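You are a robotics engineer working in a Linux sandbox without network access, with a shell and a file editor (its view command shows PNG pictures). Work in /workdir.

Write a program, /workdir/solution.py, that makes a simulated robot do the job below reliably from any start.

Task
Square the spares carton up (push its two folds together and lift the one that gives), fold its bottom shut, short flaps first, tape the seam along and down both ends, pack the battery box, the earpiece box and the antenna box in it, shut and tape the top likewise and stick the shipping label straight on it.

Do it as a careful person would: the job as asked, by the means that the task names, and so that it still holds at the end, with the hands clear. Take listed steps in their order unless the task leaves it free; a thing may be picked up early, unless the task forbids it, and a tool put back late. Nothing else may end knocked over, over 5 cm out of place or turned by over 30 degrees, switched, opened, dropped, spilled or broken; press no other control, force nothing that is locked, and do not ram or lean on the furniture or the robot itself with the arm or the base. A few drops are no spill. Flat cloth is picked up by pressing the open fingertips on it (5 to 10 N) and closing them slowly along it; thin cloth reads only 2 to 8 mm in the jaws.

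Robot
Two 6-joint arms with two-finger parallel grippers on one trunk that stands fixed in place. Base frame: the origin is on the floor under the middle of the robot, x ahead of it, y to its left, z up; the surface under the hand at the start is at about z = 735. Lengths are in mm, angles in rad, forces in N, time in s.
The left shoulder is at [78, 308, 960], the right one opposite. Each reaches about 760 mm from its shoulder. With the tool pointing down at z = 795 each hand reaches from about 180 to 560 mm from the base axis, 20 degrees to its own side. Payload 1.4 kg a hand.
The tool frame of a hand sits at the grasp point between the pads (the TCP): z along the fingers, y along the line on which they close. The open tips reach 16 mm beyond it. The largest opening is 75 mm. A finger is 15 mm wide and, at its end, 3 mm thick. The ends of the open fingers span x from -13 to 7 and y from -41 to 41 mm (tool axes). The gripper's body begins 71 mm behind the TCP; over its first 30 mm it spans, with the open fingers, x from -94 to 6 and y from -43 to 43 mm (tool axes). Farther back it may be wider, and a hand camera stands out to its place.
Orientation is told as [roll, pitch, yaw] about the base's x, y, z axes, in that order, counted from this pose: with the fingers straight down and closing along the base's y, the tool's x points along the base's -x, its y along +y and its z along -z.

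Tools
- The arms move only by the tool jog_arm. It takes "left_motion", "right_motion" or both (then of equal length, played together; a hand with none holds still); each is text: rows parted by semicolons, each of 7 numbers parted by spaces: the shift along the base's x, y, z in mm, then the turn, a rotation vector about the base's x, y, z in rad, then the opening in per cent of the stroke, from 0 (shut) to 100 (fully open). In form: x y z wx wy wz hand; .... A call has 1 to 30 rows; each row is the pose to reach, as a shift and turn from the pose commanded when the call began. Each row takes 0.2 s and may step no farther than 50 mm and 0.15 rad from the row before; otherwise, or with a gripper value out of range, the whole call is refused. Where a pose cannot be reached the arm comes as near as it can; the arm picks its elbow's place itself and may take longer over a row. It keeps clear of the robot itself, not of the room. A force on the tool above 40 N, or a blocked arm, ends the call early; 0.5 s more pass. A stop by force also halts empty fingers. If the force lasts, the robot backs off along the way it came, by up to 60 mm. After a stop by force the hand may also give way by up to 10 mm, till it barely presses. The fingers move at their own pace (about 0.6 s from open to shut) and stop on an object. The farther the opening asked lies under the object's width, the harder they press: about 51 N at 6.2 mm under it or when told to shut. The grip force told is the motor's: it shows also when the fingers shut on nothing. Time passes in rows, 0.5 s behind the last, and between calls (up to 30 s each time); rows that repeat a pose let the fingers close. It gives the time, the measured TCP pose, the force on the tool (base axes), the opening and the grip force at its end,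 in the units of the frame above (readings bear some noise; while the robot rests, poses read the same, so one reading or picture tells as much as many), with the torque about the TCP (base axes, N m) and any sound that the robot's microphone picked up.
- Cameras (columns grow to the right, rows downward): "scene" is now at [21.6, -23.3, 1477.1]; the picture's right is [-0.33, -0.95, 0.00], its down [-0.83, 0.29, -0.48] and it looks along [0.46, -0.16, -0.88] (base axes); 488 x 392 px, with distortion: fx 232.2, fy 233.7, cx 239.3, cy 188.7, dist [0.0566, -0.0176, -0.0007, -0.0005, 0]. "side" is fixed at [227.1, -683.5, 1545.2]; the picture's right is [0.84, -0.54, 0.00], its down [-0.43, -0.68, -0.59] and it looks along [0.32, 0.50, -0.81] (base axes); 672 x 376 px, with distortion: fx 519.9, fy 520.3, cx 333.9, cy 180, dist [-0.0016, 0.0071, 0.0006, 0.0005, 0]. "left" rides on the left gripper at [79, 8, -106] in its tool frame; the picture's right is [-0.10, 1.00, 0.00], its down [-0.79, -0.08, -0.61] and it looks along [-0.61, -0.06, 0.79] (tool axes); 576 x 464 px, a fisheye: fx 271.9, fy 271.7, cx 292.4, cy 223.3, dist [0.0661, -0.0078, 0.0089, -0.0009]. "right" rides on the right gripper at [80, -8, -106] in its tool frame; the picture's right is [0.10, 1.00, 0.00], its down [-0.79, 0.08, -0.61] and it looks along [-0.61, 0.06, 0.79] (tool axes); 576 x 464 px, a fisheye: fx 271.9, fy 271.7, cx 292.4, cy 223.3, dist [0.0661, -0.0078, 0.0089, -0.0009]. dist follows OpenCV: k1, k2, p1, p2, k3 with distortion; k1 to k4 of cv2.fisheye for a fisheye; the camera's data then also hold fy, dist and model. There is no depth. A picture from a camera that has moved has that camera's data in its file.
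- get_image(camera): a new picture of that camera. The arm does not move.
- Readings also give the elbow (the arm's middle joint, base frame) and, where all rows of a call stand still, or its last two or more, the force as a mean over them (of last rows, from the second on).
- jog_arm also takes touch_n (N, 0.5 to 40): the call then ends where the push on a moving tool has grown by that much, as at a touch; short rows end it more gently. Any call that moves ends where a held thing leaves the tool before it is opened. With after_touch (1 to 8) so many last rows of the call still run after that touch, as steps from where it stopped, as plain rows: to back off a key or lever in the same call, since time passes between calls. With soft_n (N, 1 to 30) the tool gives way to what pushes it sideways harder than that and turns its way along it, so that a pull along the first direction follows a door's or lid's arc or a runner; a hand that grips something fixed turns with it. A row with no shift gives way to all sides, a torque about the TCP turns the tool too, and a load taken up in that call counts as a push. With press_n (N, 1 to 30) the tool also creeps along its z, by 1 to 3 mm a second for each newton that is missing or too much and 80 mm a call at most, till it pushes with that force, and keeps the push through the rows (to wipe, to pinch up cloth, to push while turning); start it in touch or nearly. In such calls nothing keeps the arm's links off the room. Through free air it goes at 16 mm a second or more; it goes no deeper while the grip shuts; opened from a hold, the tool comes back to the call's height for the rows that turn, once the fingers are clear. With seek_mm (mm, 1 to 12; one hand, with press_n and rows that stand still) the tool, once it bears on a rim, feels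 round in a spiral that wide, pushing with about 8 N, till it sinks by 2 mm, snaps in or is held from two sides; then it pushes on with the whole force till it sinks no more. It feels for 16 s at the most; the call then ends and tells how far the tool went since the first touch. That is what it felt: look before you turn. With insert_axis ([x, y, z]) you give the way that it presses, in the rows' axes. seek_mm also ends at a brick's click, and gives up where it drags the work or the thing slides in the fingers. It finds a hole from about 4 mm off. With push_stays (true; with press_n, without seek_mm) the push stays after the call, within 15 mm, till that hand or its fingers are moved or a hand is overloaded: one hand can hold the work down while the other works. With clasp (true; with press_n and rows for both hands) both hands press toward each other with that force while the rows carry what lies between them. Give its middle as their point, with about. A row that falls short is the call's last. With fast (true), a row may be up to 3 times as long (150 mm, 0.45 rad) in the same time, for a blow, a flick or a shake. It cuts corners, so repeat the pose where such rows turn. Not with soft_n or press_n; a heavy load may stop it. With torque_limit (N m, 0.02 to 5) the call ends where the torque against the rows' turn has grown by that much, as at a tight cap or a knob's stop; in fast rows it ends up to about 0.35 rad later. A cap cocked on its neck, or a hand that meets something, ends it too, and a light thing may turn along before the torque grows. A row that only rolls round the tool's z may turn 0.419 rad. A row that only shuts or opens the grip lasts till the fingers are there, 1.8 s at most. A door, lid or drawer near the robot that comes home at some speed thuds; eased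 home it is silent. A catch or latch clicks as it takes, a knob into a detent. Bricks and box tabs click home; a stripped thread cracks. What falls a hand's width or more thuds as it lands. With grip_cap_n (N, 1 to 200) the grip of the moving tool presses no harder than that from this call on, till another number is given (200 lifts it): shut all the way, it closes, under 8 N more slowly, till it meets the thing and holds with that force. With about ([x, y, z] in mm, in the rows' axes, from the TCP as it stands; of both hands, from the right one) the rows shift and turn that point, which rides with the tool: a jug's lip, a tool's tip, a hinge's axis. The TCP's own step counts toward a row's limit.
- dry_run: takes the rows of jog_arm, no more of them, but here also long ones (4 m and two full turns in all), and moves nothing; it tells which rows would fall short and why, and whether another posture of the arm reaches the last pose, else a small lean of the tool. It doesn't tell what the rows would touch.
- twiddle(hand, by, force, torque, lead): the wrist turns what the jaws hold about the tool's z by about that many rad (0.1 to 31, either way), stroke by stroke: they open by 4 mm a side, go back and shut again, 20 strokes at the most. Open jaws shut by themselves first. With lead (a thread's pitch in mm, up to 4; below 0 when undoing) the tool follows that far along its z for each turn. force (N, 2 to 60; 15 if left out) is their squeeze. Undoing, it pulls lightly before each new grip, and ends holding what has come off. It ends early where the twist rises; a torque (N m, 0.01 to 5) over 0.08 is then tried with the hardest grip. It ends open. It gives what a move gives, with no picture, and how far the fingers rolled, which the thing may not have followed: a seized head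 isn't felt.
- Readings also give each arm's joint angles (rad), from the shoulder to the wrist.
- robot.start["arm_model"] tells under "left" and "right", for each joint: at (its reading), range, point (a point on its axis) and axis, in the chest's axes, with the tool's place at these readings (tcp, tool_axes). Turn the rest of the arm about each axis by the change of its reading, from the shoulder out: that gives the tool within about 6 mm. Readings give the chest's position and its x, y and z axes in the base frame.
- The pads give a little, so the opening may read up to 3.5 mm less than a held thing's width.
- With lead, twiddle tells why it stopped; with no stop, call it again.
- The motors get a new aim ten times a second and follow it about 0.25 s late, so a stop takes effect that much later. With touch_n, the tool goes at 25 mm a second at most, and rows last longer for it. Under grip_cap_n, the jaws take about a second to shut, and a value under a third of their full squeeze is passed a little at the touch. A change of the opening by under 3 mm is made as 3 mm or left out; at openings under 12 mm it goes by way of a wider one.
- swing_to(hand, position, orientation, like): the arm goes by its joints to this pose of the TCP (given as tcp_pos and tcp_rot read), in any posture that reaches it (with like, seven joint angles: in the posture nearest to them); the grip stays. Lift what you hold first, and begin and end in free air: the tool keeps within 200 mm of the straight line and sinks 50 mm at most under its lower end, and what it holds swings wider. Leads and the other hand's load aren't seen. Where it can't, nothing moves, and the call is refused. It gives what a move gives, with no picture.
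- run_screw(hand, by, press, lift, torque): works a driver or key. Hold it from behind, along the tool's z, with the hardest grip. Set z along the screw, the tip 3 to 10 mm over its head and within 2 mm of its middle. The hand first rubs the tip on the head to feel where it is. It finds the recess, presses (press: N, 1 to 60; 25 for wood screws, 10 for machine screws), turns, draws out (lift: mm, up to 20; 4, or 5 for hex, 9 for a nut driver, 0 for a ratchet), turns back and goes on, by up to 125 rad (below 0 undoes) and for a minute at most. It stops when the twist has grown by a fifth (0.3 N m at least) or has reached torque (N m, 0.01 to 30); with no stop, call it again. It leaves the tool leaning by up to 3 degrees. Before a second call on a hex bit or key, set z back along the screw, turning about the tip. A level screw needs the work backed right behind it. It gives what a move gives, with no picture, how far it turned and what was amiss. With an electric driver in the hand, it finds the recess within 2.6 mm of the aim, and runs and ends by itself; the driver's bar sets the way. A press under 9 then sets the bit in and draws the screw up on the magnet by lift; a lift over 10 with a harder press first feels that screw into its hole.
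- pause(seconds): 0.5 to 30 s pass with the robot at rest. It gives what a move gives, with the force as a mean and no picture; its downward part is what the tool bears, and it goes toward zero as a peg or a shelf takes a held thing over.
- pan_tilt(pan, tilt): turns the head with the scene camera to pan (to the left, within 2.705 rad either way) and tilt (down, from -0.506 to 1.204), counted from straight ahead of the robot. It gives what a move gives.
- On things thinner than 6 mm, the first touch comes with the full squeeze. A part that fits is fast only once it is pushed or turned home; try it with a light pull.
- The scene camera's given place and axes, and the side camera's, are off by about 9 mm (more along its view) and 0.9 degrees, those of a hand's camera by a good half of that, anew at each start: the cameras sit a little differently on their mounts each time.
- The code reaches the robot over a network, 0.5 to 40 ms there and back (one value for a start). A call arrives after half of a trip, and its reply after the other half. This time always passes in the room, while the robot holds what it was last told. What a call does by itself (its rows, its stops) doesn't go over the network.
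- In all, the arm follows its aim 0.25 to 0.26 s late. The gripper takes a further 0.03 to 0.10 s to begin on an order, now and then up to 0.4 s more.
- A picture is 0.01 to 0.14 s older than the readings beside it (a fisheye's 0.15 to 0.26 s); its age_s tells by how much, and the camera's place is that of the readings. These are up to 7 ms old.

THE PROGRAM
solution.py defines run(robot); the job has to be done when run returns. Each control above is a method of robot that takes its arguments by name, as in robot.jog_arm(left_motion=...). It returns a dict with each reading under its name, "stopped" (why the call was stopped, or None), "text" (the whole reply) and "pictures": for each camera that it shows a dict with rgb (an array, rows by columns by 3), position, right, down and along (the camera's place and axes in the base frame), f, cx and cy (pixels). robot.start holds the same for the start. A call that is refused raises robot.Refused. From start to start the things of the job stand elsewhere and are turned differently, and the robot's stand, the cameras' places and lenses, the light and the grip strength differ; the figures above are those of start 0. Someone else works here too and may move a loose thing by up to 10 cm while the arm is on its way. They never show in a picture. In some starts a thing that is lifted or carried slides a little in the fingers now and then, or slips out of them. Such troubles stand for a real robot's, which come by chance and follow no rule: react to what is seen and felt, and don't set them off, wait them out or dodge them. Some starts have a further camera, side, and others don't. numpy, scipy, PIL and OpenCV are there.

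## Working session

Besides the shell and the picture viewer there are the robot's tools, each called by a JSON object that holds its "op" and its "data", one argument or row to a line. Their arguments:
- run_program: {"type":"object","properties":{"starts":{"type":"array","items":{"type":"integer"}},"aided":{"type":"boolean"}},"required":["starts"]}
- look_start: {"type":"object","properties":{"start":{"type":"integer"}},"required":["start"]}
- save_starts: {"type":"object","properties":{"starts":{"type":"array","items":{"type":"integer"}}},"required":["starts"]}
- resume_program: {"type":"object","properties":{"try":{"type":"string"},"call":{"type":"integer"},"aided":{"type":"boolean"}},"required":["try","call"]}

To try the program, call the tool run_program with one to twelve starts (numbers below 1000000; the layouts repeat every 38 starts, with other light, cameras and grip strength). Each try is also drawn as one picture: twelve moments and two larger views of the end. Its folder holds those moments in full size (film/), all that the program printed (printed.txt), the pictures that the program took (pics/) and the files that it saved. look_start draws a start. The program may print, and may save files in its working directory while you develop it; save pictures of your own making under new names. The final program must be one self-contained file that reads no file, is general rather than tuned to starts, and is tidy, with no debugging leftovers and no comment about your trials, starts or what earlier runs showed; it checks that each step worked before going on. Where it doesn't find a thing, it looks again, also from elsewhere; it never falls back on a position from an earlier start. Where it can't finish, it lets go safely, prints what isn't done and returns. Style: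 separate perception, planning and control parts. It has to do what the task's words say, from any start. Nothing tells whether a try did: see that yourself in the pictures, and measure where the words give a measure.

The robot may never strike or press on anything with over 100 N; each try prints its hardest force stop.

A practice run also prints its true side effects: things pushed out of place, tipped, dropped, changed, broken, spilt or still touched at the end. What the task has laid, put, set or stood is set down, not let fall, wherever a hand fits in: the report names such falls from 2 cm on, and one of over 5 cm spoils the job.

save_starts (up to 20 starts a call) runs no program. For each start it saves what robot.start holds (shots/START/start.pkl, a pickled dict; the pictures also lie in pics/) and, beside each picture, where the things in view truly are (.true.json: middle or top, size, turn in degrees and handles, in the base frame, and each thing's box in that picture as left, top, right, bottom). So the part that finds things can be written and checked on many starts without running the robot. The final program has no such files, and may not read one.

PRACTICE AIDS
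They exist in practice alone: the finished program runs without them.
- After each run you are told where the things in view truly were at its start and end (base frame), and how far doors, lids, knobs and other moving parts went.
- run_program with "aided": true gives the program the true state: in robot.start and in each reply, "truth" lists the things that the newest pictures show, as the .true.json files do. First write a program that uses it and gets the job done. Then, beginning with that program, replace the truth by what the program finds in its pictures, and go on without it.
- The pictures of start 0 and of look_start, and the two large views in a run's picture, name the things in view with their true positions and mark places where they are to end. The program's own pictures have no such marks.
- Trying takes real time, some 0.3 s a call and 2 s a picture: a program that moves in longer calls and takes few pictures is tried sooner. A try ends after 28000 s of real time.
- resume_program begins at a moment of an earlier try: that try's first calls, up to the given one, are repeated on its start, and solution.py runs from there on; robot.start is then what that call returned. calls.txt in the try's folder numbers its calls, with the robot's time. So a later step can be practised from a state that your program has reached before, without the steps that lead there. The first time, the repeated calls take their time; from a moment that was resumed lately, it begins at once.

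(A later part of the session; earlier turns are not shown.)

```bash
cd /workdir && cat src/job.py
```

```text
from eyes import *

# ======================================================================================================================
# The steps of the job
# ======================================================================================================================

FINGERTIPS = Load(TIP * EZ)
BOX_SQUEEZE = 22.0


def succeeds(action):
    try:
        action()
    except Failed as trouble:
        print(f'Trouble: {trouble}.')
        return False
    return True


class Job:
    """Each step looks first, and returns True if it finds its work done; else it does the next part of that work."""

    def __init__(self, robot):
        self.arms = Arms(robot)
        self.eyes = Eyes(robot, self.arms)
        self.things = self.arms.things
        self.layout = self.grip = self.grasp = self.gun_spot = self.carried = None
        self.unfolded, self.overfolded, self.packed, self.unchecked = set(), [], set(), None
        self.tries, self.effort, self.jammed = 0, 1.0, False
        self.misreading = -6.0                          # of the roller's height, as the gun gives in the fingers

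    def plan(self):
        """What is to be done, the step that does it, and how many turns it may take."""
        return [('look the table over', self.survey, 4),
                ('move the tape gun aside', lambda: self.move_gun(self.layout.aside), 8),
                ('square the carton up', self.square_up, 18),
                ('stand the carton on end', self.stand_up, 10),
                ('fold the bottom shut', self.fold_shut, 24),
                ('tape the bottom', self.tape, 14),
                ('turn the carton over', self.turn_over, 10),
                ('pack the boxes', self.pack, 20),
                ('fold the top shut', self.fold_shut, 24),
                ('tape the top', self.tape, 14),
                ('stick the label on', self.label, 9),
                ('put the tape gun back', lambda: self.move_gun(self.layout.back), 8)]

    def repeat(self, step, turns):
        self.tries = 0
        for _ in range(turns):
            try:
                if step():
                    return True
            except Failed as trouble:
                print(f'Trouble: {trouble}.')
                self.let_go()
        return False

    def let_go(self):
        """Frees both hands. What fails is tried once more after the rest."""
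        parts = [self.arms.relax, partial(self.free, 'left'), partial(self.free, 'right')]
        for part in [part for part in parts if not succeeds(part)]:
            succeeds(part)

    def free(self, hand):
        """A hand opens only once it has set down what it carries."""
        {'left': self.put_box_back, 'right': self.put_gun_back}[hand]()
        if not self.arms.at_rest(hand):
            self.arms.release(hand)
            self.arms.draw_back(hand)
            self.arms.rest([hand])

    def stand_clear(self):
        self.arms.rest()
        return True

    @property
    def carton(self):
        return self.things['carton']

    @property
    def table(self):
        return self.things['table']

    # Looking ----------------------------------------------------------------------------------------------------------

    def survey(self):
        if 'scene' not in self.eyes.mounts:
            self.eyes.calibrate_head()
        table = self.eyes.find('table', find_table)
        leaflet = self.eyes.search(lambda picture: find_leaflet(picture, table))
        if leaflet:
            self.things['leaflet'] = leaflet
        self.see_feeder()
        for hand in HANDS:
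            if hand not in self.eyes.mounts:
                self.eyes.calibrate_arm(hand, self.see_flat)
        fixed = self.arms.obstacles('table', 'gun', 'carton', *BOX_SIZES)
        self.layout = Layout(table, fixed, self.see_gun(), self.see_flat())
        self.see_boxes()
        return True

    def see_feeder(self):
        guess = Feeder(self.table.x + 350, self.table.y - 170, 0)
        return self.eyes.find('feeder', lambda picture: find_feeder(picture, guess, 200, self.table))

    def see_gun(self):
        guess = Gun(self.table.x + 210, self.table.y - 820, 0)
        return self.eyes.find('gun', lambda picture: find_gun(picture, guess, 200, range(-48, 97, 8), self.table))

    def see_flat(self):
        guess = Tube(self.table.x + 190, self.table.y - 430, -90)
        return self.eyes.find('carton', lambda picture: find_flat(picture, guess, 200, range(-180, 0, 6), self.table))

    def see_box(self, name):
        """A box as the head sees it; failing that, as behind the carton, the left hand looks down on it."""
        def finder(picture):
            box = find_box(picture, Box(self.table.x + 190, self.table.y - 190, 0, name), 300, self.table)
            return box if box and not is_hidden(picture, box, self.carton) else None

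        box, last = self.eyes.search(finder), self.things.get(name)
        if last and not box:
            outward = unit(EZ + 0.3 * unit(np.r_[last.xy - self.carton.xy, 0]))
            box = find_box(self.eyes.look_at('left', last.origin, outward, 330), last, 150, self.table)
        return self.eyes.note(name, box)

    def see_boxes(self):
        return [self.see_box(name) for name in BOX_SIZES if name not in self.packed]

    def see_carton(self, *guesses, turn=20):
        """The carton in the likeliest of these states, each given with its doubts."""
        return self.eyes.find('carton', lambda picture: find_likeliest(picture, guesses, turn, self.table))

    def see_lying(self):
        tube = self.carton
        angles = range(2, 107, 8) if tube.angle > 10 else [2]
        return self.see_carton(*[(replace(tube, angle=angle), {}) for angle in angles])

    def see_standing(self):
        doubts = {side: range(-15, 106, 10) for side in self.unfolded}
        self.unfolded = set()
        return self.see_carton((self.carton, doubts))

    # Moving things on the table ---------------------------------------------------------------------------------------

    def drag(self, ways, name, force):
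        """The hands that have room bear on a thing with their fingertips and take it along."""
        def aims(stations, down, onward=0.0):
            return {hand: [way.aim(i, 0, onward * unit(way.tip(i) - way.tip(i - 1) + 1e-6) - down * EZ)
                           for i in stations] for hand, way in ways.items()}

        ways = {hand: way for hand, way in ways.items() if way.score > 0} or ways
        for hand, way in ways.items():
            self.arms.loads[hand] = FINGERTIPS
            self.arms.travel(hand, workable(way, f'drag the {name}').aim(0, 0))
        self.eyes.confirm(name, hand if len(ways) == 1 else None)
        last = len(way.p) - 1
        self.arms.go(step=8, **aims([1], 0))
        self.arms.go(rise=2.5, **aims([1, 1], force))
        level = min(self.arms.point(hand)[2], way.tip(1)[2])
        for i in range(2, last):
            self.arms.go(step=10, turn=0.05, **aims([i], force, 0.45 * force + 0.2))
            if self.arms.point(hand)[2] < level - 15:
                raise Failed(f'the fingertips slipped off the {name}')
        self.arms.go(step=15, **aims([last - 1, last], 0))
        self.arms.loads.update(dict.fromkeys(ways, Load()))

    def drag_carton(self, spot):
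        self.drag(shut_dragging_ways(self.carton, spot, self.arms.obstacles('carton')), 'carton', 5)
        self.things['carton'] = self.carton.put(spot)

    def park_box(self, keep_out):
        """Slides one box out of the way or into reach; False if none needs it."""
        boxes = self.see_boxes()
        moves = parking_moves(boxes, keep_out, self.arms.obstacles('table', *BOX_SIZES), self.layout)
        if moves:
            self.slide_box(*moves[0])
        return bool(moves)

    def slide_box(self, box, goal):
        """By its sides or, where the fingers have no room there, by its top."""
        obstacles = self.arms.around('left', box.name)
        way = sliding_way(box, goal, obstacles)
        if way.score > 0.1:
            self.grip_box(box, way)
            self.arms.go(step=12, left=[way.aim(i) for i in CARRYING])
            self.arms.go(step=15, cap=200, left=[Aim(grip=(box.size[1] + 14) / STROKE)] * 3 + [way.aim(-1)])
        else:
            self.drag({'left': box_dragging_way(box, goal, obstacles)}, box.name, 4)
        self.things[box.name] = goal

    def grip_box(self, box, way):
        opening = opening_for(box, self.arms.obstacles(box.name))
        self.arms.travel('left', workable(way, f'take the {box.name}').aim(0, opening))
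        seen = find_box(self.eyes.confirm(box.name, 'left'), box, 25, self.table) or box
        aside = np.clip(box.local(seen.origin)[1], -20, 20) * (abs(wrapped(seen.yaw - box.yaw, 180)) < 8)
        self.arms.go(step=12, left=[Aim(p + aside * box.b) for p in way.p[:2]])
        self.arms.jaws('left', *[0] * 10, cap=BOX_SQUEEZE)
        self.check_box(box, 10)

    def check_box(self, box, slack=4):
        if np.abs(self.arms.width('left') + 1 - box.size[1:]).min() > slack:
            raise Failed(f'the {box.name} is not between the fingers')

    def pinch(self, way):
        """The left hand comes down over an upright flap and shuts on it."""
        self.arms.travel('left', way.aim(0, 60))
        self.arms.go(step=15, left=way.aim(1))
        self.arms.jaws('left', 30, 10, 0, 0, 0, cap=200)
        self.check_pinch()

    def check_pinch(self):
        if not 1 < self.arms.width('left') < 7:
            raise Failed('the flap is not between the fingers')

    def unpinch(self):
        self.arms.go(left=[Aim(push=ZERO)] + [Aim(grip=grip) for grip in (15, 30, 45, 60)])
        aim = self.arms.aims['left']
        self.arms.go(step=15, left=Aim(aim.p - 45 * aim.R[:, 2] + 15 * EZ))

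    def tow(self, spot):
        way = workable(towing_way(self.carton, spot, self.arms.around('left', 'carton')), 'tow the carton')
        self.pinch(way)
        self.things['carton'] = self.carton.put(spot)
        self.arms.go(step=10, turn=0.04, left=[way.aim(i, push=0.8 * EZ) for i in CARRYING])
        self.unpinch()

    # The tape gun -----------------------------------------------------------------------------------------------------

    def take_gun(self, way):
        gun = self.things['gun']
        self.arms.travel('right', workable(way, 'take the tape gun').aim(0, 60))
        self.eyes.confirm('gun', 'right')
        self.arms.go(step=15, right=way.aim(1))
        self.arms.go(cap=200, right=[Aim(grip=grip) for grip in (40, 30, 0, 0, 0)])
        self.check_gun()
        self.grip, self.grasp, self.gun_spot = gun.local(way.p[1]), gun.R.T @ way.R[1], self.things.pop('gun')
        self.arms.loads['right'] = Load((Gun.ROLLER - self.grip) @ self.grasp, (Gun.BALANCE - self.grip) @ self.grasp,
                                        Gun.WEIGHT, gun_balls(self.grasp, self.grip))
        self.arms.go(step=10, right=Aim(way.p[1] + 25 * EZ))
        self.check_gun()

    def check_gun(self):
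        if not 17 < self.arms.width('right') < 27:
            raise Failed("the tape gun's handle is not between the fingers")

    def put_gun(self, spot):
        p, R = spot.world(self.grip), spot.R @ self.grasp
        self.arms.go(turn=0.08, right=Aim(p + 25 * EZ, R))
        self.arms.go(step=8, right=Aim(p))
        self.arms.loads['right'], self.things['gun'], self.grasp = Load(), spot, None
        self.arms.go(right=[Aim(), Aim(), Aim(grip=30), Aim(grip=45), Aim(grip=60), Aim(), Aim(p + 55 * EZ)])

    def put_gun_back(self):
        if self.grasp is not None and self.arms.width('right') < 10:
            self.grasp = None
        if self.grasp is not None:
            spot = self.gun_spot
            self.arms.go(right=[Aim(push=ZERO), Aim(self.arms.aims['right'].p + 20 * EZ)])
            self.arms.travel('right', Aim(spot.world(self.grip) + 55 * EZ, spot.R @ self.grasp))
            self.put_gun(spot)

    def move_gun(self, spot, leeway=18):
        """A handle out of reach is nudged first; where no one grasp suits both ends, the gun is set down half way."""
        gun, obstacles = self.see_gun(), self.arms.around('right', 'gun')
        if gun.near(spot, leeway, leeway / 2):
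            return True
        way = gun_moving_way(gun, spot, obstacles)
        if way.score < 0.1 and gun.yaw > -10 and gun_moving_way(gun, gun, obstacles).score < 0.1:
            return self.drag({'right': gun_nudging_way(gun, obstacles)}, 'gun', 0)
        if way.score < 0.03:
            spot = gun.toward(spot, 0.5)
        self.take_gun(gun_moving_way(gun, spot, obstacles))
        self.put_gun(spot)

    # Squaring the carton up -------------------------------------------------------------------------------------------

    def square_up(self):
        tube = self.see_lying()
        if tube.angle > 87:
            return True
        if tube.angle < 10:
            if self.park_box(self.layout.keep_out(tube)):
                return False
            if not self.layout.suits(tube):
                stop = self.layout.next_stop(tube)
                self.drag(flat_dragging_ways(tube, stop, self.arms.obstacles('carton')), 'carton', 5)
                self.things['carton'] = tube.put(stop)
                return False
        line, score = squaring_line(tube, self.arms.obstacles('carton'))
        if score < -0.15:
            raise Failed('the hands have no room to square the carton up')
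        try:
            self.raise_wall(line)
        except Stopped:
            self.effort *= 0.85
            raise
        self.overfold(line)

    def raise_wall(self, tube):
        """Pushes the two folds together and lifts the one that gives."""
        arms, rows = self.arms, raising_rows(np.clip(tube.angle - 4, 2, 80), self.effort, self.tries)
        rows[:, 2] = rows[:, 2] - self.meet_folds(tube, *rows[0])
        for i, row in enumerate(rows):
            self.push_folds(tube, *row)
            if norm(arms.point('right') - arms.point('left')) > norm(fold_span(row[0])) + 35:
                for row in rows[i::-1]:
                    self.push_folds(tube, *row)
                self.effort, self.tries = min(1.1 * self.effort, 1.3), self.tries + 1
                raise Failed('the fold does not give')

    def meet_folds(self, tube, angle, force, lag, lean):
        """The fingertips slide in on the table: one that still sank as it touched would rock the flat carton.

        Tells how much higher than expected the right ones met the table.
        """
        def move(left_out, up, left_down, right_out, right_down, push=0.0):
            right_push = -push * tube.a - flat * right_down * EZ
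            arms.go(step=8, rise=2, left=backing_aim(tube, left_out, up, push=push * tube.a - left_down * EZ),
                    right=raising_aim(tube, angle, right_out, lag + 3 - level, lean, right_push))
            self.check_folds(tube, angle)
            return [np.clip(arms.point(hand)[2] - TABLE, -7, 5) for hand in HANDS]

        arms, flat, level = self.arms, angle < 10, 0.0
< truncated lines 324-564 >
...rms.force(hand) @ blocks[last - 1].R[:, 0]) for hand in HANDS) < 2.5:
                raise Failed('the carton slipped out of the clasp')
            arms.go(step=12, turn=0.05, **aims([last], 10))
        arms.go(**aims([last], 0))
        arms.go(step=15, **apart(last, 12, 35))
        arms.loads.update(dict.fromkeys(HANDS, Load()))
        self.things['carton'] = self.layout.packing

    # Packing ----------------------------------------------------------------------------------------------------------

    def pack(self):
        if self.unchecked:
            self.look_inside(self.see_standing())
        if len(self.packed) == len(BOX_SIZES):
            return True
        carton, boxes, self.unchecked = self.see_standing(), self.see_boxes(), None
        box, spot = boxes[0], self.layout.filling(carton, boxes)
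        if not carton.near(spot, 12, 4):
            return self.tow(spot)
        way = grasping_way(box, self.arms.around('left', box.name))
        if way.score < 0.05 and self.park_box([carton.body()]):
            return False
        self.take_box(box, way)
        self.put_box(box, self.carton)
        self.look_inside(self.carton)

    def take_box(self, box, way):
        """Lifts a box, and takes it over the carton with room for it to swing down in the fingers."""
        arms, (length, width, height) = self.arms, box.size
        self.grip_box(box, way)
        self.check_box(box)
        level = box.world(grid((15 - length / 2, 0, length / 2 - 15), [0], [height / 2]).T)
        middles = np.r_[level, [way.tip(1) - (length - FROM_END - width / 2) * EZ]]
        arms.loads['left'] = Load(balls=np.c_[(middles - way.p[1]) @ way.R[1], [width / 2 + 3] * 4])
        self.carried, self.unchecked = (self.things.pop(box.name), way), box.name
        arms.go(step=15, left=way.aim(0))
        self.check_box(box)
        arms.travel('left', packing_aim(self.carton, ENTRY, 0, HOVER))
        self.check_box(box)
        self.eyes.confirm('carton')
        self.things['carton'] = find_again(self.eyes.picture(), self.carton)

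    def put_box_back(self):
        """Lays a box that is still in the fingers back on the table."""
        arms, (box, way) = self.arms, self.carried or (None, None)
        if box and arms.width('left') > 15:
            if norm(self.carton.local(arms.point('left'))[:2]) < HALF_WIDE:
                arms.go(step=15, left=[packing_aim(self.carton, ENTRY, 0, z, push=ZERO)
                                       for z in np.linspace(max(arms.point('left')[2], 780), HOVER, 4)])
            aims = laying_aims(box, way)
            arms.travel('left', aims[0])
            arms.go(step=10, left=aims + [Aim()] * 2 + [Aim(grip=(box.size[1] + 14) / STROKE)] * 3 + [way.aim(0)])
            self.things[box.name] = box
        self.carried = None

    def put_box(self, box, carton):
        """Sets a box on the floor and, gripped anew at its end, takes it to its lane, clear of the short flaps."""
        def aims(*stations):
            return [packing_aim(carton, *station) for station in stations]

        def along():
            return carton.local(arms.point('left'))[0]

        arms, side, still = self.arms, BOX_SIDES[box.name], [Aim()] * 2
        loose = [Aim(grip=(arms.width('left') + 10) / STROKE)] * 4
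        arms.go(step=15, left=aims((ENTRY, 0, 950), (ENTRY, 0, 880), (ENTRY, 0, 800)))
        for lane in side * INNER_LANE + vec(0, 9, -9):
            arms.go(step=8, left=aims((46, lane, 795, None, ZERO), (46, lane, 760), (46, lane, 753, None, -1.5 * EZ)))
            if arms.point('left')[2] < 768:
                break
        if arms.point('left')[2] > 792:
            raise Failed(f'the {box.name} does not come down flat')
        arms.loads['left'], self.carried, end = Load(), None, along() + FROM_END
        arms.go(step=6, left=loose + aims((end - 7, lane, 756, None, ZERO)) + still + [Aim(grip=0)] * 5)
        near, outer = max(along() - end + max(FAR_END, box.size[0] / 2) - 2, NEAREST), side * OUTER_LANE or lane
        arms.go(step=6, left=aims((near, lane, 760), (near, outer, 766)))
        if along() > near + 7:
            arms.go(rise=1, left=Aim(push=EZ - 2 * carton.a))
        arms.go(step=6, left=aims((near, outer, 760, None, ZERO)) + still + loose)
        arms.go(step=12, cap=200, left=aims((near, outer, 785), (NEAREST, 0, 800)))
        if side > 0:
            arms.go(step=8, left=[Aim(grip=0)] * 3 + aims((NEAREST, 0, 755), (NEAREST - 8, 0, 755)))
            self.spread()
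            arms.go(step=12, left=aims((NEAREST, 0, 800)))
        arms.go(step=18, left=aims((ENTRY, 0, 805), (ENTRY, 0, 880), (ENTRY, 0, 965)))

    def spread(self):
        """The fingers push two boxes apart, in steps so short that they stop before they crush them on the walls."""
        for grip in np.arange(24, 75, 4.5):
            self.arms.jaws('left', grip, grip)
            if self.arms.width('left') < grip * STROKE - 0.8:
                break
        self.arms.jaws('left', *[grip - 20] * 3)

    def look_inside(self, carton):
        """Notes whether the box that was carried last lies in the carton."""
        if is_inside(self.eyes.look_at('left', carton.at(0, 0, -75), EZ, 320), carton, self.unchecked):
            self.packed, self.unchecked = self.packed | {self.unchecked}, None

    # Labelling --------------------------------------------------------------------------------------------------------

    def label(self):
        carton = self.see_carton((self.carton, {}))
        label = find_label(self.eyes.picture(), carton)
        if label:
            self.press_label(label)
            return True
        feeder = self.see_feeder()
        ways = partial(labelling_ways, feeder, obstacles=self.arms.obstacles('feeder', 'carton'))
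        spot = self.layout.labelling(carton, ways)
        if not carton.near(spot, 15, 5):
            return self.drag_carton(spot)
        peeling, laying = ways(carton)
        self.peel_label(workable(peeling, 'take the label'), feeder.a)
        self.lay_label(workable(laying, 'lay the label'))

    def peel_label(self, way, onward):
        """The fingers reach farther after each miss, and draw back if they catch the feeder's plate as well."""
        arms, deeper = self.arms, min(7 * self.tries, 14)
        arms.travel('left', way.aim(0, 30))
        arms.go(step=8, cap=200, left=way.aim(1))
        self.tries += 1
        for depth in range(deeper, -15, -7):
            arms.go(step=8, left=[Aim(grip=30)] * 3 + [Aim(way.p[2] + depth * onward)])
            arms.jaws('left', 15, 8, 0, 0, 0)
            if arms.width('left') < 1.5:
                return arms.go(step=8, left=[way.aim(i) for i in range(3, len(PEELING))])
        raise Failed('the label is not between the fingers')

    def lay_label(self, laying):
        """The left hand drapes the label on the carton, and lets go once the right one holds it down."""
        arms = self.arms
        arms.loads['left'] = Load(balls=vec((0, 0, 50, 45), (0, 0, 85, 45)))
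        arms.travel('left', laying.aim(0), step=30, turn=0.1)
        arms.go(step=5, left=[laying.aim(i) for i in range(1, 6)])
        arms.loads['left'] = Load()
        way = self.dab(self.carton.at(35, LABEL_LANE, 4))
        arms.go(step=4, left=[laying.aim(6, 14)] * 4 + [laying.aim(7), laying.aim(8)])
        arms.go(step=15, right=[Aim(push=ZERO), way.aim(-1)])

    def dab(self, point):
        """The right fingertips come down on a point and press on it."""
        way = workable(pressing_way('right', point[None], self.arms.around('right', 'carton')), 'press the label')
        self.arms.travel('right', way.aim(0, 0))
        self.arms.go(step=8, right=[way.aim(1), way.aim(1, push=-8 * EZ), Aim()])
        return way

    def press_label(self, label):
        points = label.world(grid((46, 23, 0, -23, -46), [0], [label.z - TABLE]).T)
        way = workable(pressing_way('right', points, self.arms.around('right', 'carton')), 'press the label')
        self.arms.travel('right', way.aim(0, 0))
        for i in range(1, len(points) + 1):
            above = Aim(way.p[i] + 14 * EZ, way.R[i], 0, ZERO)
            self.arms.go(step=10, right=[above, way.aim(i), way.aim(i, push=-8 * EZ), Aim(), Aim(push=ZERO), above])
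        self.arms.go(right=way.aim(-1))


class Taping:
    """One run of the gun: up the right end, along the seam and down the left end, where the blade cuts the tape.

    A station is the roller's place along the seam and above the rim, the gun's lean, and its push along a and down.
    The roller cannot be seen on the right end, so runs that follow a miss climb it a little aside and higher.
    """
    WALL, TOP = HALF_LONG + ROLLER_RADIUS, 4 + ROLLER_RADIUS

    def __init__(self, job, aside):
        self.job, self.arms, self.grasp, self.aside, self.lead = job, job.arms, job.grasp, aside, ZERO
        self.carton = replace(job.carton, rim=job.carton.rim + job.misreading)
        self.low = -52 if job.carton.rim == RIM_BOTTOM_UP else -40

    def place(self, along, up, lean, push=0.0, down=0.0):
        """Where the roller is to be read: under a push, the wrist bends aside by more than its motors tell."""
        return vec(along, -2.5 - 0.25 * push, up) + self.aside * (along > HALF_LONG)

    def aim(self, along, up, lean, push=0.0, down=0.0):
        """A carton that has given way to the roller is pushed the less for it."""
        push = min(push + 0.11 * max(-self.job.carton.local(self.carton.origin)[0] - 3, 0), 0) if push < -1 else push
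        along, across, up = self.place(along, up, lean, push) + self.lead
        return roller_aim(self.carton, self.grasp, along, up, lean, across, push * self.carton.a - down * EZ)

    def roller(self):
        return self.carton.local(self.arms.point('right', (Gun.ROLLER - Gun.GRIP) @ self.grasp))

    def move(self, *stations, step=8):
        """Goes through stations and tells what was heard. The next move makes up for the roller's drift."""
        self.arms.sounds = ''
        self.arms.go(step=step, turn=0.05, rise=2.5, right=[self.aim(*station) for station in stations])
        self.job.check_gun()
        free = np.abs(self.arms.aims['right'].push @ self.carton.R) < 2
        self.lead = np.clip(self.lead + 0.6 * free * self.miss(stations[-1]), -25, vec(25 * free[2], 25, 25))
        return self.arms.sounds

    def miss(self, station):
        return self.place(*station) - self.roller()

    def check(self, station):
        if norm(self.miss(station)) > 40 or self.miss(station)[2] > 18:
            raise Failed('the roller does not bear on the carton')

    def sight(self):
        """Finds how far the roller really is to the side of the seam, as the gun sags in the fingers."""
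        self.arms.travel('right', self.aim(90, 51, 14))
        self.job.check_gun()
        self.see_seam()
        (p, R), expected, across = self.arms.pose('right'), self.carton.world(self.roller()), self.carton.b
        seen = self.job.eyes.search(lambda picture: find_roller(picture, expected, R @ self.grasp.T), hands=())
        if seen is None:
            raise Failed('the roller was not found')
        seen = expected + (seen - expected) @ across * across
        self.grasp = self.grasp @ Rotation.align_vectors([(expected - p) @ R], [(seen - p) @ R])[0].as_matrix()

    def see_seam(self):
        self.carton = self.carton.put(find_again(self.job.eyes.picture(), self.job.carton.put(self.carton)))

    def settle(self, *stations):
        """Goes through stations and stays at the last till the roller is on the seam, as the carton may give way."""
        self.move(*stations)
        for _ in range(2):
            self.see_seam()
            if abs(self.miss(stations[-1])[1]) < 5:
                break
            self.move(stations[-1])
        self.check(stations[-1])

    def climb(self):
        wall, low = self.WALL, self.low - 2
        self.move((wall + 30, 51, 14), (wall + 25, low, 14), step=20)
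        self.move((wall + 16, low, 14))
        self.settle((wall + 3, low, 14), (wall, self.low, 14, -6.5))
        for up in (-30, -12):
            self.settle((wall, up, 15, -6.5))
        if self.roller()[2] < -11:
            self.move((wall, -8, 15, -6.5))

    def land(self):
        """Lifts the roller over the edge; higher and farther in if it catches there. Too far in, the tape tears."""
        job, stations = self.job, [(self.WALL, -8, 16), (self.WALL + 3, 26, 20)]
        for along, up in (111, 0), (103, 7), (96, 14):
            if 'snap' in self.move(*stations, (along + 3, 28 + up, 24), (along, self.TOP + up, 26, 0, 3)):
                raise Failed('the tape tore')
            if self.roller()[0] < along + 3:
                break
            stations = []
        self.carton = replace(self.carton, rim=self.carton.rim + np.clip(self.roller()[2] - self.TOP, -12, 20))
        job.misreading = np.clip(self.carton.rim - job.carton.rim, -12, 2)
        self.settle((along - 4, self.TOP, 26, 0, 7))

    def cross(self, *places):
        for along in places:
            station = along, self.TOP, np.interp(along, (-100, 50, 115), (42, 35, 26)), -0.5, 7.5
            self.move(station)
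            self.check(station)

    def descend(self):
        wall = -self.WALL
        for along in (-112, -128, -140, -152):
            self.move((along, self.TOP, 42, 0, 6.5))
            if self.roller()[2] < -3:
                break
        self.lead = 6 * EY
        self.move((wall - 6, -18, 43))
        self.move((wall - 3, -18, 43))
        for station in (wall, -20, 43, 6.5, 1.5), (wall, -34, 44, 6.5, 1), (wall, self.low, 44, 6.5, 1):
            self.move(station)
            self.check(station)
        for lean in range(41, 25, -3):
            if 'snap' in self.move((wall, self.low, lean, 6.5, 1)):
                break
        self.move((wall, self.low, lean), (wall - 25, self.low + 4, 35), step=15)

    def run(self):
        arms, a, b = self.arms, self.carton.a, self.carton.b
        way = workable(side_holding_way(self.job.carton, arms.obstacles('carton')), 'hold the carton')
        self.sight()
        self.climb()
        self.land()
        self.cross(90, 50)
        p = arms.aims['left'].p
        arms.go(left=[Aim(p - 20 * a, push=ZERO), Aim(p + 25 * EZ - 80 * a + 30 * b)])
        arms.travel('left', Aim(way.p[2] + 60 * EZ + 90 * b - 40 * a, way.R[2], 0))
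        self.see_seam()
        self.cross(10, -35, -80)
        arms.go(left=[Aim(way.p[2] + 40 * EZ + 30 * b), way.aim(2), way.aim(2, push=-22 * EZ)])
        self.descend()
        arms.go(left=[Aim(push=ZERO), Aim(way.p[2] + 30 * EZ + 40 * b)])
        arms.rest(['left'])
        self.move((-self.WALL - 35, 50, 35), step=15)


def run(robot):
    job = Job(robot)
    plan = job.plan()
    while plan and job.repeat(*plan[0][1:]):
        plan.pop(0)
    if plan:
        print('Not done:', '; '.join(what for what, _, _ in plan))
    job.repeat(job.stand_clear, 2)
```

```bash
cd /workdir && sed -n 322,566p src/job.py
```

```text
        arms, flat, level = self.arms, angle < 10, 0.0
        arms.travel('left', backing_aim(tube, 25, 60))
        arms.travel('right', raising_aim(tube, angle, 25, lag - 60, lean))
        self.eyes.confirm('carton')
        self.things['carton'] = replace(self.carton, angle=92)
        skimming = move(22, 0, 5, 22, 6)[0] + 1
        move(22, skimming, 0, 18, 6)
        move(4, skimming, 0, 16, 6)
        level = flat * move(4, 0, 5, 14, 6)[1]
        for push, left_down, right_down in ((4, 5, 3), (0.35 * force, 6, 2), (0.65 * force, 7, 1)):
            move(2, 0, left_down, 2, right_down, push)
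        return level

    def push_folds(self, tube, angle, force, lag, lean):
        self.arms.go(step=4 if angle < 12 else 10, rise=2.5, left=Aim(push=force * tube.a - (3 + force / 6) * EZ),
                     right=raising_aim(tube, angle, 2 + 0.4 * lag, lag, lean, -force * tube.a))
        self.check_folds(tube, angle)

    def check_folds(self, tube, angle):
        if (self.arms.point('right') - self.arms.point('left')) @ tube.a < fold_span(angle)[0] - 45:
            raise Failed('a fingertip slipped off its fold')

    def overfold(self, tube):
        """Holds the wall far beyond square for a while, so that it springs back to square."""
        arms = self.arms
        arms.go(turn=0.07, left=backing_aim(tube, 3, 3, 1.5, 2 * tube.a - 3 * EZ))
        arms.go(step=10, right=[overfolding_aim(tube, *row) for row in ((100, 2), (110, 2), (118, 2), (119, 1, 5))])
        arms.pause(20)
        p = arms.aims['left'].p
        arms.go(step=15, left=[Aim(push=ZERO), Aim(p - 40 * tube.a + 30 * EZ), Aim(p - 120 * tube.a + 200 * EZ)])
        arms.go(step=10, right=overfolding_aim(tube, 137, 1, 4.5))
        arms.pause(25)
        arms.go(step=10, right=[overfolding_aim(tube, angle) for angle in range(130, 60, -10)])
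        arms.go(right=Aim(arms.aims['right'].p + 30 * tube.a + 50 * EZ))

    def stand_up(self):
        """Pinches the upper bottom flap, and stands the carton on its top flaps."""
        arms, spot = self.arms, self.layout.standing
        if isinstance(self.carton, Carton):
            fallen = self.layout.flat.toward(spot, 0.5), {'angle': (80, 90, 100)}
            return isinstance(self.see_carton((self.carton, {}), fallen, turn=30), Carton)
        if not self.square_up():
            return False
        tube, obstacles = self.carton, self.arms.around('left', 'carton')
        spot = choose(around(spot, (-20, 0, 20), range(-60, 31, 30), (-15, 0, 10)), lambda carton: (
            room([carton], arms.obstacles('carton', 'table')) / 20, tipping_way(tube, carton, obstacles).score + 0.3))
        way = tipping_way(tube, spot, obstacles)
        if way.score <= 0:
            return self.drag({'right': tube_nudging_way(tube, self.arms.around('right', 'carton'))}, 'carton', 0)
        arms.travel('left', way.aim(0, 70))
        arms.go(step=15, cap=200, left=[way.aim(1)] + [Aim(grip=25)] * 3)
        self.things['carton'] = spot
        arms.go(left=[Aim(*between((way.p[1], way.R[1]), (way.p[2], way.R[2]), share), grip)
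                      for share, grip in ((0.25, 18), (0.5, 12), (0.75, 6), (1, 0), (1, 0), (1, 0))])
        self.check_pinch()
        arms.go(step=12, turn=0.05, left=[way.aim(i, push=row[4] * EZ) for i, row in enumerate(TIPPING[1:], 3)])
        arms.go(step=15, left=[Aim(grip=grip, push=ZERO) for grip in (8, 16, 24, 32, 40)] + [way.aim(-1)])

    # Folding flaps ----------------------------------------------------------------------------------------------------

    def fold_shut(self):
        carton = self.see_standing()
        taping_spot = self.layout.taping[carton.rim]
        standing = [side for side in SHORT_FLAPS if not self.lies_flat(side)]
        if standing and carton.back < 30:
            way = short_folding_way(carton, standing[0], self.arms.around('right', 'carton'))
            spot = carton if way.score > 0.2 else self.layout.folding(carton, self.arms.obstacles('carton', 'table'))
            leaning = max(LONG_FLAPS, key=partial(getattr, carton))
            if getattr(carton, standing[0]) < 45 and (self.jammed or getattr(carton, leaning) > 3.5):
                self.splay(leaning)
            elif way.score > 0 and carton.near(spot, 15, 4):
                self.fold_short_flap(standing[0], way)
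            else:
                self.tow(spot)
        elif carton.back < 30 and not carton.near(taping_spot, 20, 5):
            self.tow(taping_spot)
        else:
            return self.fold_long_flaps()

    def lies_flat(self, side):
        """A short flap that springs back too far would jam the long ones, so it is overfolded again if in doubt."""
        times = self.overfolded.count(side)
        return times > 0 and getattr(self.carton, side) > np.interp(times, (1, 2, 3), (87.5, 79, 66))

    def splay(self, side):
        """A long flap that leans inward blocks the short ones."""
        self.jammed = False
        way = workable(splaying_way(self.carton, side, self.arms.around('left', 'carton')), 'bend a long flap out')
        self.pinch(way)
        self.things['carton'] = replace(self.carton, **{side: 0})
        self.arms.go(step=6, turn=0.05, left=[way.aim(i, push=-3 * EZ) for i in (1, 2, 3)])
        self.arms.pause(3)
        self.arms.go(step=6, turn=0.05, left=[way.aim(i) for i in (4, 5)])
        self.unpinch()

    def fold_short_flap(self, side, way):
        arms, angle = self.arms, getattr(self.carton, side)
        first = min(1 + np.abs(SHORT_FOLD[1:] - angle).argmin(), ON_TIPS)
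        arms.loads['right'] = FINGERTIPS
        arms.travel('right', Aim(way.p[first] + 28 * EZ, way.R[first], 0))
        self.unfolded.add(side)
        if first < ON_TIPS:
            arms.go(step=8, right=[way.aim(i, push=-7 * EZ) for i in range(first, ON_TIPS)])
            tip = way.tip(ON_TIPS) * vec(1, 1, 0) + arms.point('right') * EZ
            self.jammed = tip[2] > way.tip(ON_TIPS - 1)[2] + 15
            if self.jammed:
                raise Failed(f'the {side} flap does not give')
            arms.go(rise=3, right=[tip_aim(tip, way.R[i], push=-2.5 * EZ) for i in (ON_TIPS - 1, ON_TIPS)])
        self.overfold_flap(side, way)
        arms.go(right=[way.aim(i, push=ZERO) for i in range(len(SHORT_FOLD) - 2, ON_TIPS - 4, -1)])
        self.things['carton'] = replace(self.carton, **{side: 88})

    def overfold_flap(self, side, way):
        """Holds a short flap far beyond flat for a while, so that it springs back to flat."""
        arms, down = self.arms, np.interp(SHORT_FOLD, (100, 145), (3, 6.5))
        for i in (ON_TIPS + 1, ON_TIPS + 2):
            for force in range(3, 17, 3):
                arms.go(step=8, right=way.aim(i, push=-force * EZ))
                if arms.point('right')[2] < way.tip(i)[2] + 5:
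                    break
            else:
                raise Failed(f'the {side} flap is stuck')
        arms.go(step=8, turn=0.06, right=[way.aim(i, push=-down[i] * EZ) for i in range(ON_TIPS + 3, len(down))])
        arms.pause(10)
        self.overfolded.append(side)

    def fold_long_flaps(self):
        standing = [side for side in LONG_FLAPS if getattr(self.carton, side) < 33]
        if standing:
            self.fold_long_flap(standing[0])
        return not standing

    def fold_long_flap(self, side):
        arms, outward = self.arms, self.carton.crease(side)[1][:, 0]
        way = workable(long_folding_way(self.carton, side, self.arms.around('left', 'carton')), 'fold a long flap')
        down = np.interp(LONG_FOLD, (0, 25, 45, 60, 90), (10, 11, 9, 14, 14))
        inward = np.interp(LONG_FOLD, (0, 10, 20, 45), (0, 3, 3, 0))
        if self.tries and side == 'back':
            self.hold_short_flap(way)
        arms.travel('left', way.aim(0, 0))
        self.unfolded.add(side)
        aims = [way.aim(i, 0, -down[i] * EZ - inward[i] * outward) for i in range(len(down))]
        for first, last in ((1, 1), (2, 4), (5, 5), (6, 6), (7, 9)):
            arms.go(step=10, turn=0.07, left=aims[first:last + 1])
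            if arms.point('left')[2] > way.tip(last)[2] + (18 if last < 9 else 25):
                self.overfolded, self.tries = [] if self.tries else self.overfolded, self.tries + 1
                raise Failed(f'the {side} flap does not give')
        if arms.point('left')[2] < self.carton.rim - 15:
            raise Failed(f'the fingertips slipped off the {side} flap')
        arms.pause(6)
        arms.go(left=[Aim(push=ZERO), Aim(way.p[-1] + 45 * EZ + 5 * outward),
                      Aim(way.p[-1] + 95 * EZ + 15 * outward, way.R[-3])])
        self.things['carton'], self.unfolded = replace(self.carton, **{side: 52}), set()
        self.free('right')

    def hold_short_flap(self, folding):
        """The right hand keeps a short flap that has sprung back from jamming the long one."""
        way = flap_holding_way(self.carton, folding, self.arms.around('right', 'carton'))
        if way.score > 0:
            self.arms.travel('right', way.aim(0, 0))
            self.arms.go(step=10, right=way.aim(1))

    # Taping -----------------------------------------------------------------------------------------------------------

    def tape(self):
        ajar = replace(self.carton, front=52, back=52), {side: (10, 52) for side in self.unfolded}
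        carton, spot = self.see_carton(ajar, (self.carton.shut(), {})), self.layout.taping[self.carton.rim]
        self.unfolded = set()
        if carton.front > 80 and self.is_taped():
            return True
        if not self.fold_long_flaps():
            return False
        if not self.layout.suits_taping(carton):
            return self.drag_carton(spot)
        way = gun_way(self.see_gun(), self.arms.around('right', 'gun'))
        if way.score < 0.15 and not self.move_gun(self.layout.ready, 6):
            return False
        self.take_gun(way)
        self.arms.go(right=Aim(self.arms.aims['right'].p + 60 * EZ))
        self.check_gun()
        self.hold_seam()
        self.tries += 1
        Taping(self, vec((0, 6, 2), ZERO, (0, -6, 0))[self.tries % 3]).run()
        self.put_gun_back()

    def is_taped(self):
        """The head sees the seam and the left end; the right hand has to look at the right end."""
        carton, picture, edge = self.carton, self.eyes.picture(), HALF_LONG - 8
        if (taped_share(picture, carton, (-edge, 0, 4), (edge, 0, 4)) < 0.94
                or taped_share(picture, carton, (-HALF_LONG, 0, -6), (-HALF_LONG, 0, -38)) < 0.85):
            return False
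        picture = self.eyes.look_at('right', carton.at(HALF_LONG, 0, -25), carton.a, 200, 0.8)
        carton = find_again(picture, carton)
        return taped_share(picture, carton, (HALF_LONG, 0, -6), (HALF_LONG, 0, -38)) > 0.85

    def hold_seam(self):
        way = workable(seam_holding_way(self.carton, self.arms.obstacles('carton')), 'hold the long flaps')
        self.arms.travel('left', way.aim(0, 100))
        self.eyes.confirm('carton')
        self.unfolded.update(LONG_FLAPS)
        self.arms.go(step=12, left=[way.aim(1, push=-3 * EZ), way.aim(2, push=-8 * EZ)])
        if self.arms.point('left')[2] > self.carton.rim - 15:
            self.arms.go(left=Aim(push=-22 * EZ))
        if not -15 < self.arms.point('left')[2] - self.carton.rim < 30:
            raise Failed('the long flaps are not held flat')
        self.things['carton'], self.unfolded = self.carton.shut(), set()

    # Turning the carton over ------------------------------------------------------------------------------------------

    def turn_over(self):
        upright, spot = self.layout.packing, self.layout.rolling
        carton = self.see_carton((spot.put(self.carton), {}), turn=25)
        roll = find_roll(self.eyes.picture(), carton)
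        if roll == 180:
            self.things['carton'], self.overfolded = upright.put(carton), []
        elif roll == 90:
            lying = Block(vec(carton.x, carton.y, TABLE + HALF_WIDE), carton.R @ rx(-90), TALL_HALF)
            self.roll([lying] + rolling_blocks(spot, upright)[ON_SIDE:])
        elif carton.near(spot, 22, 8):
            self.roll(rolling_blocks(carton, upright))
        else:
            self.drag_carton(spot)
        return roll == 180

    def roll(self, blocks):
        """Clasps the end walls near an upper edge, and rolls the carton over backward between the fingers."""
        def aims(stations, force):
            return {hand: [way.aim(i, 0, TOWARD_MIDDLE[hand] * force * blocks[i].R[:, 0] - downs[i] * EZ)
                           for i in stations] for hand, way in ways.items()}

        def apart(i, out, back):
            return {hand: Aim(way.p[i] - TOWARD_MIDDLE[hand] * out * blocks[i].R[:, 0] - back * way.R[i][:, 2],
                              way.R[i], 0, ZERO) for hand, way in ways.items()}

        arms, obstacles, downs = self.arms, self.arms.obstacles('carton'), [row[4] for row in ROLLING[-len(blocks):]]
        ways = {hand: workable(clasping_way(hand, blocks, obstacles), 'turn the carton over') for hand in HANDS}
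        for hand, aim in apart(0, 25, 0).items():
            arms.loads[hand] = Load(13 * EZ)
            arms.travel(hand, aim)
        arms.go(step=8, rise=2.5, **{hand: aims([0], 0)[hand] + aims([0], 10)[hand] for hand in HANDS})
        for last in range(1, len(blocks)):
            if min(abs(arms.force(hand) @ blocks[last - 1].R[:, 0]) for hand in HANDS) < 2.5:
                raise Failed('the carton slipped out of the clasp')
            arms.go(step=12, turn=0.05, **aims([last], 10))
```

```bash
cd /workdir && sed -n 1,200p src/planning.py
```

```text
from things import *

# ======================================================================================================================
# Planning: ways for the arms
# ======================================================================================================================

SHUT_HAND = tool_balls(0)
ENOUGH = 0.45                                           # a way with this score needs no bettering
TOWARD_MIDDLE = {'left': 1, 'right': -1}                # along the carton's a


@dataclass(frozen=True)
class Aim:
    """Where a hand is to be, its opening and the force that it is to exert there. What is left out stays."""
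    p: np.ndarray = None
    R: np.ndarray = None
    grip: float = None
    push: np.ndarray = None

    def after(self, last):
        return replace(last, **{name: value for name, value in vars(self).items() if value is not None})


def tip_aim(tip, R, grip=None, push=None):
    return Aim(tip - TIP * R[:, 2], R, grip, push)


@dataclass(frozen=True)
class Way:
    """Poses for a hand, one after another, and how well they suit its arm: 1 is roomy, below 0 impossible."""
    hand: str
    score: float
    p: np.ndarray
    R: np.ndarray

    def aim(self, index, grip=None, push=None):
        return Aim(self.p[index], self.R[index], grip, push)

    def tip(self, index):
        return self.p[index] + TIP * self.R[index][:, 2]

    def balls(self, tool, extra=0.0):
        middles, radii = arm_balls(self.hand, solve(self.hand, self.p, self.R)[0], tool)
        return Balls(middles, radii + extra)


def workable(way, what):
    if way.score <= 0:
        raise Failed(f'the {way.hand} arm has no room to {what}')
    return way


def clearance(hand, joints, tool, obstacles):
    """The least distance from an arm to the obstacles and to the robot itself."""
    middles, radii = arm_balls(hand, joints, tool)
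    gaps = [(obstacle.gap(middles) - radii).min(-1) for obstacle in [*obstacles, MAST]]
    gaps.append((PLATFORM.gap(middles[..., 4:, :]) - radii[4:] - 5).min(-1))
    p, R = tool_pose(hand, joints - FLAWS[hand].angles)  # the robot guards its body by what its motors tell
    gaps.append(PLATFORM.gap(p - FLAWS[hand].shift + R @ HAND_CAMERA) - 33)
    gaps.append((norm(middles[..., :3, None, :] - middles[..., None, 11:, :]) - 40 - radii[11:]).min((-1, -2)))
    gaps.append((norm(middles[..., 9:, :] - ARM_FOOT[hand]) - 60 - radii[9:]).min(-1))
    return np.min(gaps, 0)


def ease(hand, p, R, tool, obstacles):
    """The scores of n ways of m poses each (p: n, m, 3; R: n, m, 3, 3)."""
    joints, margin = solve(hand, p, R)
    score = np.minimum(margin.min(-1) / 0.4, 1.5)
    score[np.abs(np.diff(joints, axis=1)).max((1, 2), initial=0) > 1.6] = -1
    good = score > 0
    if good.any():
        gaps = piecemeal(lambda ways: clearance(hand, ways, tool, obstacles), joints[good], 1 + 600 // p.shape[1])
        room = np.minimum(gaps.min(-1) / 30, 1.5)
        score[good] = np.minimum(score[good], room) + 0.1 * np.maximum(score[good], room) * (room > 0)
    return score


def room_ease(p, R, tool, obstacles):
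    """The scores of the same ways by the room that these balls of the tool have, with no regard to the arm."""
    middles = p[..., None, :] + tool[:, :3] @ np.swapaxes(R, -1, -2)
    return np.min([(obstacle.gap(middles) - tool[:, 3]).min((1, 2)) for obstacle in obstacles], 0) / 30


def best_way(hand, p, R, tool, obstacles, limit=np.inf, liking=0.0):
    """The best of n ways. limit caps their scores, and liking is added to them for the choice."""
    R = np.broadcast_to(R, p.shape + (3,))
    scores = np.minimum(ease(hand, p, R, tool, obstacles), limit)
    best = np.argmax(scores + liking * (scores > 0.1))
    return Way(hand, scores[best], p[best], R[best])


def tip_way(hand, tips, R, tool, obstacles, **options):
    return best_way(hand, tips - TIP * R[..., 2], R, tool, obstacles, **options)


def gliding_way(hand, p, R, obstacles, limit=np.inf):
    """Takes one of n poses at each of m stations (p: m, n, 3), so that the arm has room and the hand turns little."""
    stations, R = np.arange(len(p)), np.broadcast_to(R, p.shape + (3,))
    scores = ease(hand, p.reshape(-1, 1, 3), R.reshape(-1, 1, 3, 3), SHUT_HAND, obstacles).reshape(p.shape[:2])
    scores = np.minimum(scores, limit)
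    kept = stations[:, None], np.argsort(-scores)[:, :250]
    scores, p, R = scores[kept], p[kept], R[kept]
    rolls, costs = solve(hand, p, R)[0][..., 5], np.exp(np.minimum(-scores / 0.2, 12))
    total, came_from = costs[0], []
    for i in stations[1:]:
        turning = 3 - R[i - 1].reshape(-1, 9) @ R[i].reshape(-1, 9).T
        options = total[:, None] + 2 * turning + 9 * (np.abs(rolls[i - 1][:, None] - rolls[i]) > 1.5)
        came_from.append(options.argmin(0))
        total = options.min(0) + costs[i]
    picks = [total.argmin()]
    for before in reversed(came_from):
        picks.insert(0, before[picks[0]])
    return Way(hand, scores[stations, picks].min(), p[stations, picks], R[stations, picks])


def route(hand, start, goal, tool, obstacles, margin=25.0):
    """Joint angles along a short way that keeps clear, or None. Near its ends it may be as close as they are."""
    random, ends = np.random.default_rng(0), np.array([start, goal])
    end_gaps, end_places = clearance(hand, ends, tool, obstacles) - 3, tool_pose(hand, ends)[0]
    low, high = LOWEST + vec(0.1, 0.1, 0.6, 0.1, 0.2, 0.1), HIGHEST - vec(0.1, 0.1, 0.1, 0.1, 0.2, 0.1)

    def rate(ways, steps):
        share = np.linspace(0, 1, steps)[:, None]
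        joints = (ways[:, :-1, None] * (1 - share) + ways[:, 1:, None] * share).reshape(len(ways), -1, 6)
        places = tool_pose(hand, joints)[0]
        wanted = np.minimum(margin, (end_gaps + 0.25 * norm(places[..., None, :] - end_places)).min(-1))
        lack = np.maximum(wanted - clearance(hand, joints, tool, obstacles), 0).max(-1)
        return lack, (norm(np.diff(places, axis=1)) + 150 * norm(np.diff(joints, axis=1))).sum(-1) + 300 * lack

    way = np.linspace(start, goal, 5)
    lack = rate(way[None], 12)[0][0]
    if lack == 0:
        return ends
    for spread in (0.5, 0.5, 0.35, 0.25, 0.15, 0.1, 0.06, 0.6, 0.6, 0.4, 0.4, 0.25, 0.15, 0.1, 0.05):
        noise = 0.6 * random.normal(size=(99, 1, 6)) + 0.5 * random.normal(size=(99, 3, 6))
        ways = np.repeat(way[None], 100, 0)
        ways[1:, 1:-1] = np.clip(way[1:-1] + spread * noise * vec(0.6, 0.7, 0.7, 1, 1, 1), low, high)
        lacks, costs = rate(ways, 8)
        way, lack = ways[costs.argmin()], lacks[costs.argmin()]
        if lack < 2 and spread < 0.07:
            break
    return way if lack < 0.5 * margin else None


def viewing_aims(hand, flat, obstacles, count=10):
    """Poses over the work, as unlike as can be, from which a hand's camera sees the flat carton."""
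    random, side = np.random.default_rng(0), TOWARD_MIDDLE[hand]
    R = attitude(*random.uniform((0, -80 - 30 * side, -180), (70, 80 - 30 * side, 180), (6000, 3)).T)
    p = random.uniform((330, -350 + 130 * side, 840), (560, 50 + 130 * side, 1040), (6000, 3)) - TIP * R[..., 2]
    rays = unit(outline(flat.blocks()[0].faces()[5:], 4) - (p + R @ HAND_CAMERA)[:, None]) @ R
    shown = ((rays @ vec(-0.5, 0, 0.87) > 0.66) & (rays @ vec(0.6, 0, 0.8) > 0)).mean(1)
    good = (ease(hand, p[:, None], R[:, None], tool_balls(100), obstacles) > 0.8) * shown
    kept = np.argsort(-good)[:min(150, np.count_nonzero(good))]
    joints, picks = solve(hand, p[kept], R[kept])[0] * vec(2, 2, 2, 1, 1, 0.7), [0]
    while len(picks) < count:
        picks.append(norm(joints[:, None] - joints[picks]).min(1).argmax())
    return [Aim(p[kept[i]], R[kept[i]], 100) for i in sorted(picks, key=lambda i: joints[i, 5])]


def looking_way(hand, point, outward, obstacles, distance, aside):
    """A pose from which a hand's camera looks over the fingertips, as squarely as can be, at a point of a surface."""
    random = np.random.default_rng(0)
    R = attitude(*random.uniform((0, -180, -180), (75, 180, 180), (6000, 3)).T)
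    rays = (R @ unit(random.uniform((-0.35, -aside, 1), (0, aside, 1), (6000, 3)))[..., None])[..., 0]
    p = point - distance * rays - R @ HAND_CAMERA
    return best_way(hand, p[:, None], R[:, None], tool_balls(100), obstacles, -rays @ outward - 0.3)


# ----------------------------------------------------------------------------------------------------------------------
# Moving things on the table

CARRYING = range(3, 11)                                 # the stations of moving_poses that take a thing along
PRESSING = np.array([R for R in attitude(*grid(range(0, 41, 10), range(0, 360, 20), range(0, 360, 30)))
                     if abs(R[2, 0]) < 0.36])           # tool axes with which the fingertips grip on a level surface


def lowered(obstacles, depth):
    """The obstacles, with the table and the flat carton sunk a little so that fingertips may come down to them."""
    return [o.sunk(depth) if isinstance(o, Block) and o.middle[2] < TABLE + 10 else o for o in obstacles]


def pressing_way(hand, points, obstacles, hover=35):
    """A shut hand comes down on the first point, passes the others and rises."""
    tips = np.vstack([points[0] + hover * EZ, points, points[-1] + hover * EZ])
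    return gliding_way(hand, tips[:, None] - TIP * PRESSING[..., 2], PRESSING, lowered(obstacles, 12))


def dragging_ways(thing, goal, points, obstacles, hover=35):
    """Both hands bear on points of a thing (in its own axes) and take it to the goal."""
    ways = {}
    for hand in HANDS:
        passed = np.array([thing.toward(goal, share).world(points[hand]) for share in np.linspace(0, 1, 5)])
        way = ways[hand] = pressing_way(hand, passed, obstacles, hover)
        if way.score > 0:
            obstacles = obstacles + [replace(way, p=way.p[1:-1:2], R=way.R[1:-1:2]).balls(SHUT_HAND, 20)]
    return ways


def flat_dragging_ways(flat, goal, obstacles):
    middle, leftward = vec(Tube.WALL / 2, 0, 11), EY @ flat.toward(goal, 0.5).R
```

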